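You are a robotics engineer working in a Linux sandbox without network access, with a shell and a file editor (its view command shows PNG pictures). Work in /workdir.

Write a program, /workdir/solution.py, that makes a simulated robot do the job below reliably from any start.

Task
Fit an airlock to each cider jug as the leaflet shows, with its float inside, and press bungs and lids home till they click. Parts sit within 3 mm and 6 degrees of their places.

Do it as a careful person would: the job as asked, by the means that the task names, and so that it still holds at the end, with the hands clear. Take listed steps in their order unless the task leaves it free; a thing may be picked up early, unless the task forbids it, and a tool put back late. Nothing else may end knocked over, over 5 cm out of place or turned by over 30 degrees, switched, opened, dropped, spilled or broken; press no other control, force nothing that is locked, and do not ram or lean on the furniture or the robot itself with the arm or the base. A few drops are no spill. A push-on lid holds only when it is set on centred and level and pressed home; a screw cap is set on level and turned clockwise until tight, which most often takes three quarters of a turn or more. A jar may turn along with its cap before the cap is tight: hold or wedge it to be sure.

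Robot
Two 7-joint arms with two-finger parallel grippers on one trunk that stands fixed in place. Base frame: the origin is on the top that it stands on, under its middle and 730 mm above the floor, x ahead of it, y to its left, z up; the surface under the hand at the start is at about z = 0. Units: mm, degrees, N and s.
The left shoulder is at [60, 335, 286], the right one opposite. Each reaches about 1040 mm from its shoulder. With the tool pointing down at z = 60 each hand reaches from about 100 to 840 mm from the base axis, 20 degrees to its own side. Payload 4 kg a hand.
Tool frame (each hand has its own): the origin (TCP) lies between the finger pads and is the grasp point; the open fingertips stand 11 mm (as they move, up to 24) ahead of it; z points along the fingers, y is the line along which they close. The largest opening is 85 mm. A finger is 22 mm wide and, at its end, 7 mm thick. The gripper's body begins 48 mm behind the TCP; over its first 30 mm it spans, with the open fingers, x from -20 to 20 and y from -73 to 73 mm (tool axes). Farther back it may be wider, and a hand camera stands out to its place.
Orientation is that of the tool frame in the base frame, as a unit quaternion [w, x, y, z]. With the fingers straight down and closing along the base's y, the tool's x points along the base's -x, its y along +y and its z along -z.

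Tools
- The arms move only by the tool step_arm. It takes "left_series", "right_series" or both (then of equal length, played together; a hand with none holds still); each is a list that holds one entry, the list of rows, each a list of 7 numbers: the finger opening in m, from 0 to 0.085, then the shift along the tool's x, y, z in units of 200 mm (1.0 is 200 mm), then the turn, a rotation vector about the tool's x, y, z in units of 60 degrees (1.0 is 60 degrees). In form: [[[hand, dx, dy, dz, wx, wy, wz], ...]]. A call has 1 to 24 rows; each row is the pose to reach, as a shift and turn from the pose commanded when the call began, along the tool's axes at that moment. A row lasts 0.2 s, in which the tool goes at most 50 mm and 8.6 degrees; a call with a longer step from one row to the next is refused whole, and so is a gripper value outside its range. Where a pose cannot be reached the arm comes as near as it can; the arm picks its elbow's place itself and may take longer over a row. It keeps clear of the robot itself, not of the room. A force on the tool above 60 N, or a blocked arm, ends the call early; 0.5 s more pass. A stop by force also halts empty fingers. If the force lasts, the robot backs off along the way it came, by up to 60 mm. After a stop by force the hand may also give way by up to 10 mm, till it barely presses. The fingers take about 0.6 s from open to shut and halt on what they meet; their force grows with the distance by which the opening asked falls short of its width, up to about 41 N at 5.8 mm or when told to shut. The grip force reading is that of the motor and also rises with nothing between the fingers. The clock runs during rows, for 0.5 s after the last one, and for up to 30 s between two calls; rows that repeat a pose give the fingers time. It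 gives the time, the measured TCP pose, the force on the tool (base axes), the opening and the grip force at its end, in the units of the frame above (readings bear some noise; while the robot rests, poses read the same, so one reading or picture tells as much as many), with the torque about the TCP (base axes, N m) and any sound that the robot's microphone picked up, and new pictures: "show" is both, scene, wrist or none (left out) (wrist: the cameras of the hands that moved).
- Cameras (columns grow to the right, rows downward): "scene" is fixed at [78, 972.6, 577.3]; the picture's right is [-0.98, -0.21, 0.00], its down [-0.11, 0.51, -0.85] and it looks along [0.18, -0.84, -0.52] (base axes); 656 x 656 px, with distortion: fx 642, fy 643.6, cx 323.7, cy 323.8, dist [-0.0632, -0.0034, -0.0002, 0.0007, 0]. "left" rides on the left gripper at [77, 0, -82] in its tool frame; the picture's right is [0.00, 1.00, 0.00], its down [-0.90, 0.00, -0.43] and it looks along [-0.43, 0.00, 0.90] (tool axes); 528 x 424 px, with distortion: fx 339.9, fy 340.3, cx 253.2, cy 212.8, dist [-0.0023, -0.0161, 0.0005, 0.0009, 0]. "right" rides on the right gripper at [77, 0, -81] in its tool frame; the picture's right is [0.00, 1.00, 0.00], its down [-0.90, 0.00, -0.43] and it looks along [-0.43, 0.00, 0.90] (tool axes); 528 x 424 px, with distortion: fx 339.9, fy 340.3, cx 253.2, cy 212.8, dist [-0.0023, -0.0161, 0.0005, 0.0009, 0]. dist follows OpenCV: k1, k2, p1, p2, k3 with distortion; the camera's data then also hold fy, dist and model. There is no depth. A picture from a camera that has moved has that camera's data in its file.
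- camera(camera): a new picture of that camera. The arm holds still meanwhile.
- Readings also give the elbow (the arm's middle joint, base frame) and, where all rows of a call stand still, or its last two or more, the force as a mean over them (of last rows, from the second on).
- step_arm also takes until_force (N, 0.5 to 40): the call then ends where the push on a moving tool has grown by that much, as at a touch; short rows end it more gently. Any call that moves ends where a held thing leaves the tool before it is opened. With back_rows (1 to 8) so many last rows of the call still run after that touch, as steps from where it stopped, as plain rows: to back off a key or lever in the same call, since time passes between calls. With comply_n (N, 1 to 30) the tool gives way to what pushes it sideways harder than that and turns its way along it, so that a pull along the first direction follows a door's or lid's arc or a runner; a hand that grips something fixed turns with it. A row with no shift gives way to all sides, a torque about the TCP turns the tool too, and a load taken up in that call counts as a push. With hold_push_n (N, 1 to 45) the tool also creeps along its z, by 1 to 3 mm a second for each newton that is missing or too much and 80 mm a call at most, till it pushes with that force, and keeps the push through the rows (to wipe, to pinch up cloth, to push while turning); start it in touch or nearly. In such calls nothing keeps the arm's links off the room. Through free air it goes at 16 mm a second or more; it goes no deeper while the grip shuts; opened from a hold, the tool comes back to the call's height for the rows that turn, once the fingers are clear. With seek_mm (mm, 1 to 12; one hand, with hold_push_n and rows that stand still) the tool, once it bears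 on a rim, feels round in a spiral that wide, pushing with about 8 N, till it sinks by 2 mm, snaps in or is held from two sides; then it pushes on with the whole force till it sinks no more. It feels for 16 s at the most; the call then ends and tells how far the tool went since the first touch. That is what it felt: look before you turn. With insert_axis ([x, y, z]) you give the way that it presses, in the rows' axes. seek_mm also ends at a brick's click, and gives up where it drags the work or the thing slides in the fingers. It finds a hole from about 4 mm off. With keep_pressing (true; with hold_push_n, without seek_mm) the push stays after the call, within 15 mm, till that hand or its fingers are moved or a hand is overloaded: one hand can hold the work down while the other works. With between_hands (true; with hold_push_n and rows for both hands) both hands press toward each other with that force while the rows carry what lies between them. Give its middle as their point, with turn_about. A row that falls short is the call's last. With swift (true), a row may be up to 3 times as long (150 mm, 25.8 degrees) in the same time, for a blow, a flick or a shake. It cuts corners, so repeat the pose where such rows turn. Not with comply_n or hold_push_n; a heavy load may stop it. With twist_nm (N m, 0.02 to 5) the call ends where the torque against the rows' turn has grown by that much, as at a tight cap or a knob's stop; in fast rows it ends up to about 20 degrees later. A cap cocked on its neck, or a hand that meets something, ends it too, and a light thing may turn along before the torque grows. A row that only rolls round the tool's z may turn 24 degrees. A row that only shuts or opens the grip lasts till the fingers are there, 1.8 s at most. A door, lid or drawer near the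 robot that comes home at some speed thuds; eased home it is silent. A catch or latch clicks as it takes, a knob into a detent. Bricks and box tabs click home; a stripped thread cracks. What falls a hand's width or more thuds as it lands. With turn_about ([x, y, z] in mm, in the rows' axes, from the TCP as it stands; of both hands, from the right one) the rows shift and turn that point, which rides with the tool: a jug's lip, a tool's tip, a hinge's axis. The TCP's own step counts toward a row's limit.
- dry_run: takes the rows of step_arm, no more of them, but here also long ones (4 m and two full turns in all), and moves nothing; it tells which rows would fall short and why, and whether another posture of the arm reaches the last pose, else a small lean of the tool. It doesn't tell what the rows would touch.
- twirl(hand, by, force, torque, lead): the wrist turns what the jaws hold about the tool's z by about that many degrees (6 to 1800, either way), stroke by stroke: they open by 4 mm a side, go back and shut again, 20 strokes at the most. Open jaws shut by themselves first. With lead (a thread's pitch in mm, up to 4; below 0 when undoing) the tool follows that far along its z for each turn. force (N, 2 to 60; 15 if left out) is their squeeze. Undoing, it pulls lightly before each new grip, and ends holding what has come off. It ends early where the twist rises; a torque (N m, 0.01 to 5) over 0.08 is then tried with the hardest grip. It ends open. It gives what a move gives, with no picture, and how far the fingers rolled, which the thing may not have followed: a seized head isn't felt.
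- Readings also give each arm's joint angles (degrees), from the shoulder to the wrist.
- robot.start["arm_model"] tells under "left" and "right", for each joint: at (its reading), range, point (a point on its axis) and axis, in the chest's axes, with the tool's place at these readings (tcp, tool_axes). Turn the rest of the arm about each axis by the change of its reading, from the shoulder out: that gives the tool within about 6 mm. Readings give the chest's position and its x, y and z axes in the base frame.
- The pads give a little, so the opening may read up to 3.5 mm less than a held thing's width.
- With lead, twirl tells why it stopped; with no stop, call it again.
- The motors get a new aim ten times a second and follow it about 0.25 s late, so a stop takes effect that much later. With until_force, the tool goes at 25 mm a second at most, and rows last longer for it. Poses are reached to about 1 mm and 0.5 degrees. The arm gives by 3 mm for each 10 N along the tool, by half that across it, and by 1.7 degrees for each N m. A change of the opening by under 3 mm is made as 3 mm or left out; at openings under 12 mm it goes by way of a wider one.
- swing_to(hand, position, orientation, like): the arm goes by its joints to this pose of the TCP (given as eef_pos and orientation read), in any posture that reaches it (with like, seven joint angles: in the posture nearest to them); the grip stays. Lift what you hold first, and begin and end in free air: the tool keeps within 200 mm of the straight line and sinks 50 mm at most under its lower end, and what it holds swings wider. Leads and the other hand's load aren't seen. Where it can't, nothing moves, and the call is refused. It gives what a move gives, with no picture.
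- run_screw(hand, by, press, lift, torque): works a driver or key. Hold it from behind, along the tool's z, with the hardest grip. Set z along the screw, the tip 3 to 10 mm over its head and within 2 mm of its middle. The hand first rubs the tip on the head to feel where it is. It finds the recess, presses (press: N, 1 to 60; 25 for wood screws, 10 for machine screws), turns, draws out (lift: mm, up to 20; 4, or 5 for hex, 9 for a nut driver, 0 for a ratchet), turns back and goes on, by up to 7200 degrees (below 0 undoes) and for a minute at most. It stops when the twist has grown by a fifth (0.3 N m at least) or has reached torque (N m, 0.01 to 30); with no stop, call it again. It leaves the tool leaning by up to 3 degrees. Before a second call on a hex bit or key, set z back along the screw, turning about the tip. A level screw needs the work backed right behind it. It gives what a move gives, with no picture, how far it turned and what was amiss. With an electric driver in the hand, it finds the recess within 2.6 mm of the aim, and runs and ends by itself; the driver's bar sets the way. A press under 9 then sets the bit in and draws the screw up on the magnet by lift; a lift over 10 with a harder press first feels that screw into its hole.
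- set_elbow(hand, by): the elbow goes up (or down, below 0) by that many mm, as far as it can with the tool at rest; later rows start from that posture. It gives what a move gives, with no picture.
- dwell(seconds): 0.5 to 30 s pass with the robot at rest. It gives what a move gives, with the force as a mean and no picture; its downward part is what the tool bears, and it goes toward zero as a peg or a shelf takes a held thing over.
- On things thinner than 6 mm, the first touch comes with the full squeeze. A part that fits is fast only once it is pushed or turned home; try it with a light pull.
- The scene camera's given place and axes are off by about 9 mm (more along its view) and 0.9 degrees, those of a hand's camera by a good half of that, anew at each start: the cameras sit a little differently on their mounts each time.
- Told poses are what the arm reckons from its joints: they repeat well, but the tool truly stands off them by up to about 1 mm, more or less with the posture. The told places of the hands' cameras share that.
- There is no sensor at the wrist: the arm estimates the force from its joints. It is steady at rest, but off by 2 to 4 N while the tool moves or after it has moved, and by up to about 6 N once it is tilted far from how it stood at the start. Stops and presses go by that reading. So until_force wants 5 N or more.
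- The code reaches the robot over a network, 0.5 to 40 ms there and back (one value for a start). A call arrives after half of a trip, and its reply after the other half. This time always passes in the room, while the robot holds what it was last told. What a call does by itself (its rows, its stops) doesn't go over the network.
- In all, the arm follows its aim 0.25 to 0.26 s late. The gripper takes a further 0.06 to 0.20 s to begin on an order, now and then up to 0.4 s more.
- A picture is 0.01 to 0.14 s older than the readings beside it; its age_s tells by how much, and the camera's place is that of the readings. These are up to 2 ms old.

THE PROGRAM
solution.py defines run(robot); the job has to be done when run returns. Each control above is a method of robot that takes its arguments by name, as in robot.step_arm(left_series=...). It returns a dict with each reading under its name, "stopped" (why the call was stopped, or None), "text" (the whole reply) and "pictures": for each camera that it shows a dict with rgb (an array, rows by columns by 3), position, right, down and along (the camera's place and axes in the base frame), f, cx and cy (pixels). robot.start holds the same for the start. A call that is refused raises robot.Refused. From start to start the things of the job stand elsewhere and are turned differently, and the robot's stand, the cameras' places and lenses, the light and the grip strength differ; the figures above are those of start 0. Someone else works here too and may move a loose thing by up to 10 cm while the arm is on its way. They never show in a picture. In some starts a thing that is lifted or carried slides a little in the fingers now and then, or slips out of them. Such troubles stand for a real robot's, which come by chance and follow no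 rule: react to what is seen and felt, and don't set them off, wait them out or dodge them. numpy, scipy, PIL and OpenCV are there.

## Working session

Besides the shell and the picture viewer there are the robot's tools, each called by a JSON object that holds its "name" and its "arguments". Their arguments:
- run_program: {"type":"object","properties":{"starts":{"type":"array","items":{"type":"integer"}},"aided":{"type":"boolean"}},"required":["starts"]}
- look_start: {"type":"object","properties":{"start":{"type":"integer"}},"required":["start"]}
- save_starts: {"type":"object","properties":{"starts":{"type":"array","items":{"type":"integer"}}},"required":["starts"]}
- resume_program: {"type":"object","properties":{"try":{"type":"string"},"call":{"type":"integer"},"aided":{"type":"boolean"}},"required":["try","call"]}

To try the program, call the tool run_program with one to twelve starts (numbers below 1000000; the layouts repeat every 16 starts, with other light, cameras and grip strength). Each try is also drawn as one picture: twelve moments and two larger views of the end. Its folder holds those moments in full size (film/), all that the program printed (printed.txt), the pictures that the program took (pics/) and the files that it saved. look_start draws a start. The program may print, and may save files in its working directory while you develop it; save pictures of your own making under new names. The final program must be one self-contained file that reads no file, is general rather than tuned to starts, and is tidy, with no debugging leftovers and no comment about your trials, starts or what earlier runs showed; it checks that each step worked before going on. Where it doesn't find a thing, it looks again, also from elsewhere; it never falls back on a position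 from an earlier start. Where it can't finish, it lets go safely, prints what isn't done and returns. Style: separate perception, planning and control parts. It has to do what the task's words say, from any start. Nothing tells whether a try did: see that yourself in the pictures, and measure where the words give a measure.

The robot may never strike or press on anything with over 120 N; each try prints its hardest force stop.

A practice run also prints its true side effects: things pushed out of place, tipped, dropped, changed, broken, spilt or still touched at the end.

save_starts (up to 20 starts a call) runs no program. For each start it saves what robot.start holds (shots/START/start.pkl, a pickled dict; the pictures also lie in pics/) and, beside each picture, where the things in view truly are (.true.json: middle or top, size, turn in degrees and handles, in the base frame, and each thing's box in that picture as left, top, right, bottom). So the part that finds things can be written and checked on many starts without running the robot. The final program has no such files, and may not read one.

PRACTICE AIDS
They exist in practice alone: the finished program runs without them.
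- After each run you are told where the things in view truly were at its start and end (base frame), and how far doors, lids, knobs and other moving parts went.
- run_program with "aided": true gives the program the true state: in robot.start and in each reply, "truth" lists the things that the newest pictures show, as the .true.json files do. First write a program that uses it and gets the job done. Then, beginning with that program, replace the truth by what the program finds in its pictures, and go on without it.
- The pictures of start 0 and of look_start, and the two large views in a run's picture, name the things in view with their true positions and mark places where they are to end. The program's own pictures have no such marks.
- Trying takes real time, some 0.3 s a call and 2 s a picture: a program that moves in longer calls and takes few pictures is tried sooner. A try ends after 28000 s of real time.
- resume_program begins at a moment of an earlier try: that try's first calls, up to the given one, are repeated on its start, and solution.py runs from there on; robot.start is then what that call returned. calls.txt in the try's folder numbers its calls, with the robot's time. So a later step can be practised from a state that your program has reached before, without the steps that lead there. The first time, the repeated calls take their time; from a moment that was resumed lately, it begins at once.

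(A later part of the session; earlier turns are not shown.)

```bash
cd /workdir && ls runs/005_start3 runs/006_start3 runs/009_start10; cut -c1-330 runs/005_start3/printed.txt | head -70; echo; cut -c1-330 runs/006_start3/printed.txt | head -40; head -20 runs/006_start3/calls.txt; cat dev/x/rec.py
```

```text
runs/005_start3:
calls.txt
film
film.png
log.pkl
pics
printed.txt
solution.py

runs/006_start3:
calls.txt
film
film.png
log.pkl
pics
printed.txt
solution.py

runs/009_start10:
calls.txt
film
film.png
log.pkl
pics
printed.txt
solution.py
over t 1.7 p [253.9 -61.8 249.8] f [-0.4 -1.2  1. ] w 60.3 ff 0.1 stop None {"right joints allow a turn about the tool's z of": [300.0, -50.0]}
over t 3.3 p [254.5 -62.8  89.4] f [-0.4 -2.4  2.3] w 60.3 ff 0.1 stop None {"right joints allow a turn about the tool's z of": [330.0, -130.0]}
      [('bored bung', [254.0, -62.0, 23.0], 0)]
down t 5.0 p [254.3 -62.2  46.6] f [-0.5 -2.3  0.8] w 60.3 ff 0.2 stop None {"right joints allow a turn about the tool's z of": [360.0, -120.0]}
      [('bored bung', [254.0, -62.0, 23.0], 0)]
grip t 6.8 p [254.6 -61.8  47.2] f [-0.4 -2.1  2.4] w 31.4 ff 44.7 stop None {"right joints allow a turn about the tool's z of": [360.0, -120.0]}
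      [('bored bung', [254.0, -62.0, 23.0], 0)]
up t 8.3 p [253.3 -62.9 230.1] f [ 0.  -0.2 -1. ] w 31.4 ff 45.3 stop None {"right joints allow a turn about the tool's z of": [350.0, -50.0]}
jug t 10.1 p [281.3 140.3 228.5] f [-1.8 -1.   0.2] w 31.4 ff 44.7 stop None {"right joints allow a turn about the tool's z of": [330.0, -110.0]}
      [('bored bung', [281.0, 140.0, 204.0], 0)]
jug t 11.0 p [280.  138.7 196. ] f [-0.6 -0.5 -1.2] w 31.4 ff 45.0 stop None {"right joints allow a turn about the tool's z of": [330.0, -110.0]}
      [('bored bung', [280.0, 138.0, 171.0], 0)]
touch t 13.3 p [279.8 139.7 176.8] f [-1.1 -2.6  0.6] w 38.1 ff 44.6 stop stopped in row 9 (right hand): the force on the tool changed by as much as was asked; the commanded pose now lies on the row's line, as far along as the tool got {"right joints allow a turn about the tool's z of": [330.0, -110.0], 'stopped in row 9 (right 
      [('bored bung', [280.0, 139.0, 153.0], 0)]
push10 t 14.9 p [279.9 139.5 176.6] f [-3.  -4.  10.1] w 38.1 ff 45.5 stop None {"right joints allow a turn about the tool's z of": [330.0, -110.0]}
push20 t 16.4 p [279.8 139.6 176.5] f [-4.4 -7.2 20.3] w 38.1 ff 45.0 stop None {"right joints allow a turn about the tool's z of": [330.0, -110.0]}
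push30 t 18.0 p [279.4 139.2 175.2] f [ -5.8 -10.1  28.2] w 38.1 ff 44.9 stop None {"right joints allow a turn about the tool's z of": [330.0, -110.0], 'heard': 'snap'}
push40 t 19.5 p [279.8 139.4 174.7] f [ -6.8 -13.2  40.5] w 38.1 ff 45.0 stop None {"right joints allow a turn about the tool's z of": [330.0, -110.0]}
push45 t 21.1 p [279.8 139.4 174.6] f [ -7.3 -14.1  43.9] w 38.1 ff 44.6 stop None {"right joints allow a turn about the tool's z of": [330.0, -110.0]}
after t 22.4 p [279.8 139.4 174.6] f [ -7.3 -14.2  43.9] w 38.1 ff 45.2 stop None {"right joints allow a turn about the tool's z of": [330.0, -110.0]}
      [('bored bung', [279.0, 139.0, 152.0], 0)]
open t 24.4 p [279.8 139.3 174.7] f [-0.8 -2.8  0.1] w 59.6 ff 0.1 stop None {"right joints allow a turn about the tool's z of": [330.0, -110.0]}
      [('bored bung', [279.0, 139.0, 152.0], 0)]
up t 25.6 p [280.4 139.2 234.1] f [-0.8 -0.9 -0.2] w 59.6 ff 0.1 stop None {"right joints allow a turn about the tool's z of": [330.0, -110.0]}
      [('bored bung', [279.0, 139.0, 152.0], 0)]
away t 28.4 p [ 299.9 -199.2  298.6] f [-0.8 -1.5  0.7] w 59.6 ff 0.0 stop None {"right joints allow a turn about the tool's z of": [320.0, -30.0]}
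over t 29.8 p [339.7 525.8 299.6] f [-0.4  0.5  2.6] w 55.1 ff 0.0 stop None {"left joints allow a turn about the tool's z of": [310.0, -40.0]}
over t 31.3 p [339.8 525.2 150.2] f [0.9 1.1 2.1] w 55.1 ff 0.1 stop None {"left joints allow a turn about the tool's z of": [360.0, -120.0]}
      [('airlock body', [340.0, 525.0, 58.0], 0), ('airlock board', [320.0, 525.0, 23.0], 0)]
down t 33.2 p [340.4 524.8  95.1] f [0.1 2.  1.1] w 55.1 ff 0.0 stop None {"left joints allow a turn about the tool's z of": [360.0, -110.0]}
      [('airlock body', [340.0, 525.0, 58.0], 0), ('airlock board', [320.0, 525.0, 23.0], 0)]
grip t 35.0 p [340.3 524.6  95.1] f [0.1 2.1 1.4] w 32.9 ff 44.9 stop None {"left joints allow a turn about the tool's z of": [360.0, -110.0]}
      [('airlock body', [340.0, 524.0, 58.0], 0), ('airlock board', [320.0, 525.0, 23.0], 0)]
up t 37.8 p [339.9 525.5 300.8] f [-0.7 -0.2 -0.5] w 32.9 ff 45.6 stop None {"left joints allow a turn about the tool's z of": [310.0, -40.0]}
 left t 52.6 p [280.7 139.8 299.9] z [-0.  0. -1.] q [ 14.9  -0.3 -25.3 108.3  -0.1  72.1 144.7] f [-0.6  1.3 -0.6] w 32.9 stop None
jug t 53.6 p [279.6 139.6 275.1] f [-0.7  0.5  0.5] w 32.9 ff 44.6 stop None {"left joints allow a turn about the tool's z of": [30.0, -320.0]}
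      [('airlock body', [279.0, 139.0, 238.0], 0), ('bored bung', [279.0, 139.0, 152.0], 0)]
jug t 54.5 p [280.4 138.9 251.5] f [-1.3  1.7 -1.2] w 32.9 ff 44.2 stop None {"left joints allow a turn about the tool's z of": [30.0, -320.0]}
      [('airlock body', [280.0, 139.0, 214.0], 0), ('bored bung', [279.0, 139.0, 152.0], 0)]
touch t 57.9 p [279.9 139.4 215.2] f [-0.8  0.7  1.2] w 32.9 ff 44.8 stop stopped in row 14 (left hand): the force on the tool changed by as much as was asked; the commanded pose now lies on the row's line, as far along as the tool got {"left joints allow a turn about the tool's z of": [120.0, -320.0], 'stopped in row 14 (left h
      [('airlock body', [280.0, 139.0, 178.0], 1), ('bored bung', [279.0, 139.0, 152.0], 0)]
push10 t 59.5 p [279.9 139.3 215.1] f [-2.1  2.   8.6] w 32.9 ff 44.3 stop None {"left joints allow a turn about the tool's z of": [40.0, -320.0]}
push20 t 61.0 p [279.9 139.2 215.1] f [-6.   2.6 18.9] w 32.9 ff 44.5 stop None {"left joints allow a turn about the tool's z of": [40.0, -320.0]}
push30 t 62.5 p [280.  139.  214.5] f [-5.8  6.  29.5] w 32.9 ff 45.4 stop None {"left joints allow a turn about the tool's z of": [40.0, -320.0]}
push40 t 64.1 p [281.9 139.  204.4] f [-3.9  7.3 30.3] w 32.6 ff 43.7 stop None {"left joints allow a turn about the tool's z of": [40.0, -320.0]}
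after t 65.4 p [281.9 139.  204.4] f [-3.9  7.2 30.2] w 32.6 ff 43.8 stop None {"left joints allow a turn about the tool's z of": [40.0, -320.0]}
      [('airlock body', [280.0, 139.0, 178.0], 0), ('bored bung', [279.0, 139.0, 152.0], 0)]
open t 67.7 p [281.9 138.9 204.3] f [-0.4  1.4  1. ] w 55.1 ff 0.0 stop None {"left joints allow a turn about the tool's z of": [40.0, -320.0]}
      [('airlock body', [280.0, 139.0, 178.0], 0), ('bored bung', [279.0, 139.0, 152.0], 0)]
up t 68.8 p [279.2 139.8 278.6] f [-1.2  0.9 -0.1] w 55.1 ff 0.1 stop None {"left joints allow a turn about the tool's z of": [30.0, -320.0]}
      [('airlock body', [280.0, 139.0, 178.0], 0), ('bored bung', [279.0, 139.0, 152.0], 0)]
look t 70.4 p [314.1 136.  262.9] f [ 0.9 -0.6  1.3] w 55.1 ff 0.1 stop None {"left joints allow a turn about the tool's z of": [90.0, -360.0]}
      [('airlock body', [280.0, 139.0, 178.0], 0)]

up t 71.7 p [279.6 139.5 319.8] f [-1.7  1.2  0.6] w 45.1 ff 0.1 stop  {}
 left t 86.3 p [260.  525.3 319.4] z [ 0.  0. -1.] q [ -41.8   -3.6    2.6  107.8    0.2   75.7 -130.6] f [-0.2  0.6  1.1] w 45.1 stop None
over t 88.0 p [258.8 524.6 120.2] f [0.6 0.7 0.6] w 45.1 ff 0.1 stop  {}
      [('airlock float', [260.0, 525.0, 27.0], 0)]
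down t 90.2 p [260.5 524.8  58.8] f [-1.2  2.   1.1] w 45.1 ff 0.0 stop  {}
      [('airlock float', [260.0, 525.0, 27.0], 0)]
grip t 92.2 p [260.5 524.8  58.9] f [-1.2  1.9  1.3] w 20.7 ff 17.0 stop  {}
      [('airlock float', [260.0, 524.0, 27.0], 0)]
up t 95.5 p [260.3 525.2 319.4] f [-1.9  2.1  0.1] w 20.7 ff 17.2 stop  {}
 left t 110.0 p [280.8 139.  320.2] z [ 0.  0. -1.] q [ 24.9  -1.3 -15.3 105.4  -0.3  75.9 145.1] f [1.4 0.5 1.2] w 20.7 stop None
jug t 111.0 p [279.9 140.  284.7] f [-0.9  2.   0.8] w 20.7 ff 16.8 stop  {}
      [('airlock body', [280.0, 139.0, 178.0], 0), ('airlock float', [279.0, 140.0, 253.0], 0), ('bored bung', [279.0, 139.0, 152.0], 0)]
touch t 114.4 p [280.9 139.4 247.2] f [-1.   1.8  4.1] w 20.7 ff 16.7 stop stopped in row 15 (left hand): the force on the tool changed {}
      [('airlock body', [280.0, 139.0, 178.0], 0), ('airlock float', [280.0, 139.0, 216.0], 0), ('bored bung', [279.0, 139.0, 152.0], 0)]
back t 115.2 p [280.1 139.4 249.8] f [-0.2  1.6  1.5] w 20.7 ff 17.2 stop  {}
open t 116.9 p [280.2 139.4 249.8] f [-0.2  1.5  1.6] w 30.0 ff 0.1 stop  {}
      [('airlock body', [280.0, 139.0, 178.0], 0), ('airlock float', [279.0, 139.0, 191.0], 0), ('bored bung', [279.0, 139.0, 152.0], 0)]
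up t 117.9 p [280.3 138.6 289.6] f [ 0.1  1.3 -0.6] w 30.0 ff 0.1 stop  {}
      [('airlock body', [280.0, 139.0, 178.0], 0), ('airlock float', [279.0, 139.0, 191.0], 0), ('bored bung', [279.0, 139.0, 152.0], 0)]
look t 119.4 p [314.4 136.9 262.8] f [-0.1 -0.3  2.4] w 30.0 ff 0.0 stop  {}
      [('airlock body', [280.0, 139.0, 178.0], 0)]
up t 120.8 p [279.3 139.6 329.8] f [-0.7  0.2  0.7] w 30.0 ff 0.0 stop  {}
away t 123.2 p [401.2 300.2 330.1] f [-2.   0.6  0.4] w 30.0 ff 0.1 stop  {}
over t 125.5 p [320.8 -23.7 250.1] f [-0.1 -0.6 -0.8] w 59.6 ff 0.1 stop  {}
over t 127.8 p [321.3 -20.   80.4] f [-0.1 -1.9 -0.1] w 59.6 ff 0.0 stop  {}
      [('airlock lid', [321.0, -22.0, 15.0], 0), ('bung board', [310.0, -37.0, 5.0], 0)]
down t 129.6 p [320.6 -21.9  39.7] f [-0.7 -1.2  1.2] w 59.6 ff 0.0 stop  {}
      [('airlock lid', [321.0, -22.0, 15.0], 0), ('bung board', [310.0, -37.0, 5.0], 0)]
down t 130.8 p [321.3 -22.   33.6] f [-0.7 -0.3  0.7] w 59.6 ff 0.0 stop  {}
      [('airlock lid', [321.0, -22.0, 15.0], 0), ('bung board', [310.0, -37.0, 5.0], 0)]
grip t 132.5 p [321.1 -22.4  33.7] f [-0.2 -0.2  1.8] w 38.1 ff 44.8 stop  {}
      [('airlock lid', [321.0, -23.0, 15.0], 0), ('bung board', [310.0, -37.0, 5.0], 0)]
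up t 134.2 p [320.5 -20.9 290.5] f [-1.2  0.5 -0.4] w 38.1 ff 44.5 stop  {}
jug t 135.6 p [280.7 139.8 288.4] f [-0.3 -1.7 -0.9] w 38.1 ff 45.1 stop  {}
jug t 136.5 p [280.2 138.5 262.7] f [-0.9 -2.4 -0.8] w 38.1 ff 44.7 stop  {}
      [('airlock body', [280.0, 139.0, 178.0], 0), ('airlock float', [279.0, 139.0, 191.0], 0), ('airlock lid', [281.0, 138.0, 244.0], 0), ('bored bung', [279.0, 139.0, 152.0], 0)]
jug t 137.5 p [280.5 139.4 254.1] f [-2.7 -2.1 -0.5] w 38.1 ff 45.0 stop  {}
jug t 138.4 p [280.5 139.4 249.6] f [-1.8 -2.5  0.3] w 38.1 ff 45.0 stop  {}
touch[0, 0] t 139.8 p [280.3 140.  247.3] f [-2.  -2.5  0.3] w 38.1 ff 44.7 stop stopped in row 4 (right hand): the force on the tool changed {}
      [('airlock body', [280.0, 139.0, 178.0], 0), ('airlock float', [279.0, 139.0, 191.0], 0), ('airlock lid', [281.0, 139.0, 229.0], 1), ('bored bung', [279.0, 139.0, 152.0], 0)]
1 1.7 s step_arm
2 3.3 s step_arm
3 5.0 s step_arm
4 6.8 s step_arm
5 8.3 s step_arm
6 10.1 s step_arm
7 11.0 s step_arm
8 13.3 s step_arm
9 14.9 s step_arm
10 16.4 s step_arm
11 18.0 s step_arm
12 19.5 s step_arm
13 21.1 s step_arm
14 22.4 s step_arm
15 24.4 s step_arm
16 25.6 s step_arm
17 28.4 s step_arm
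18 29.8 s step_arm
19 31.3 s step_arm
20 33.2 s step_arm
LOG=[]
def rec(A,rep,tag):
    extra={k:v for k,v in rep.items() if k not in ('text','truth','pictures','time','stopped') and not k.startswith(('left','right','chest','stopped'))}
    print(tag,'t',rep['time'],'p',A.p,'f',A.f,'w',A.w,'ff',rep[A.side+'_finger_force'],'stop',(rep['stopped'] or '')[:60],extra)
    if rep['pictures']:
        LOG.append(dict(tag=tag,side=A.side,p=A.p.copy(),R=A.R.copy(),q=A.q.copy(),w=A.w,pic=rep['pictures'][A.side],truth=rep.get('truth')))
        near=[(t['name'],t['centre'],t['tilt']) for t in rep['truth'] if np.linalg.norm(np.array(t['centre'][:2])-A.p[:2])<35]
        print('     ',near)
def mv(A,tag,p,R=None,**kw):
    rep=A.move(p,R,**kw); rec(A,rep,tag); return rep
def st(A,tag,n=4,**kw):
    rep=A.still(n,**kw); rec(A,rep,tag); return rep
```

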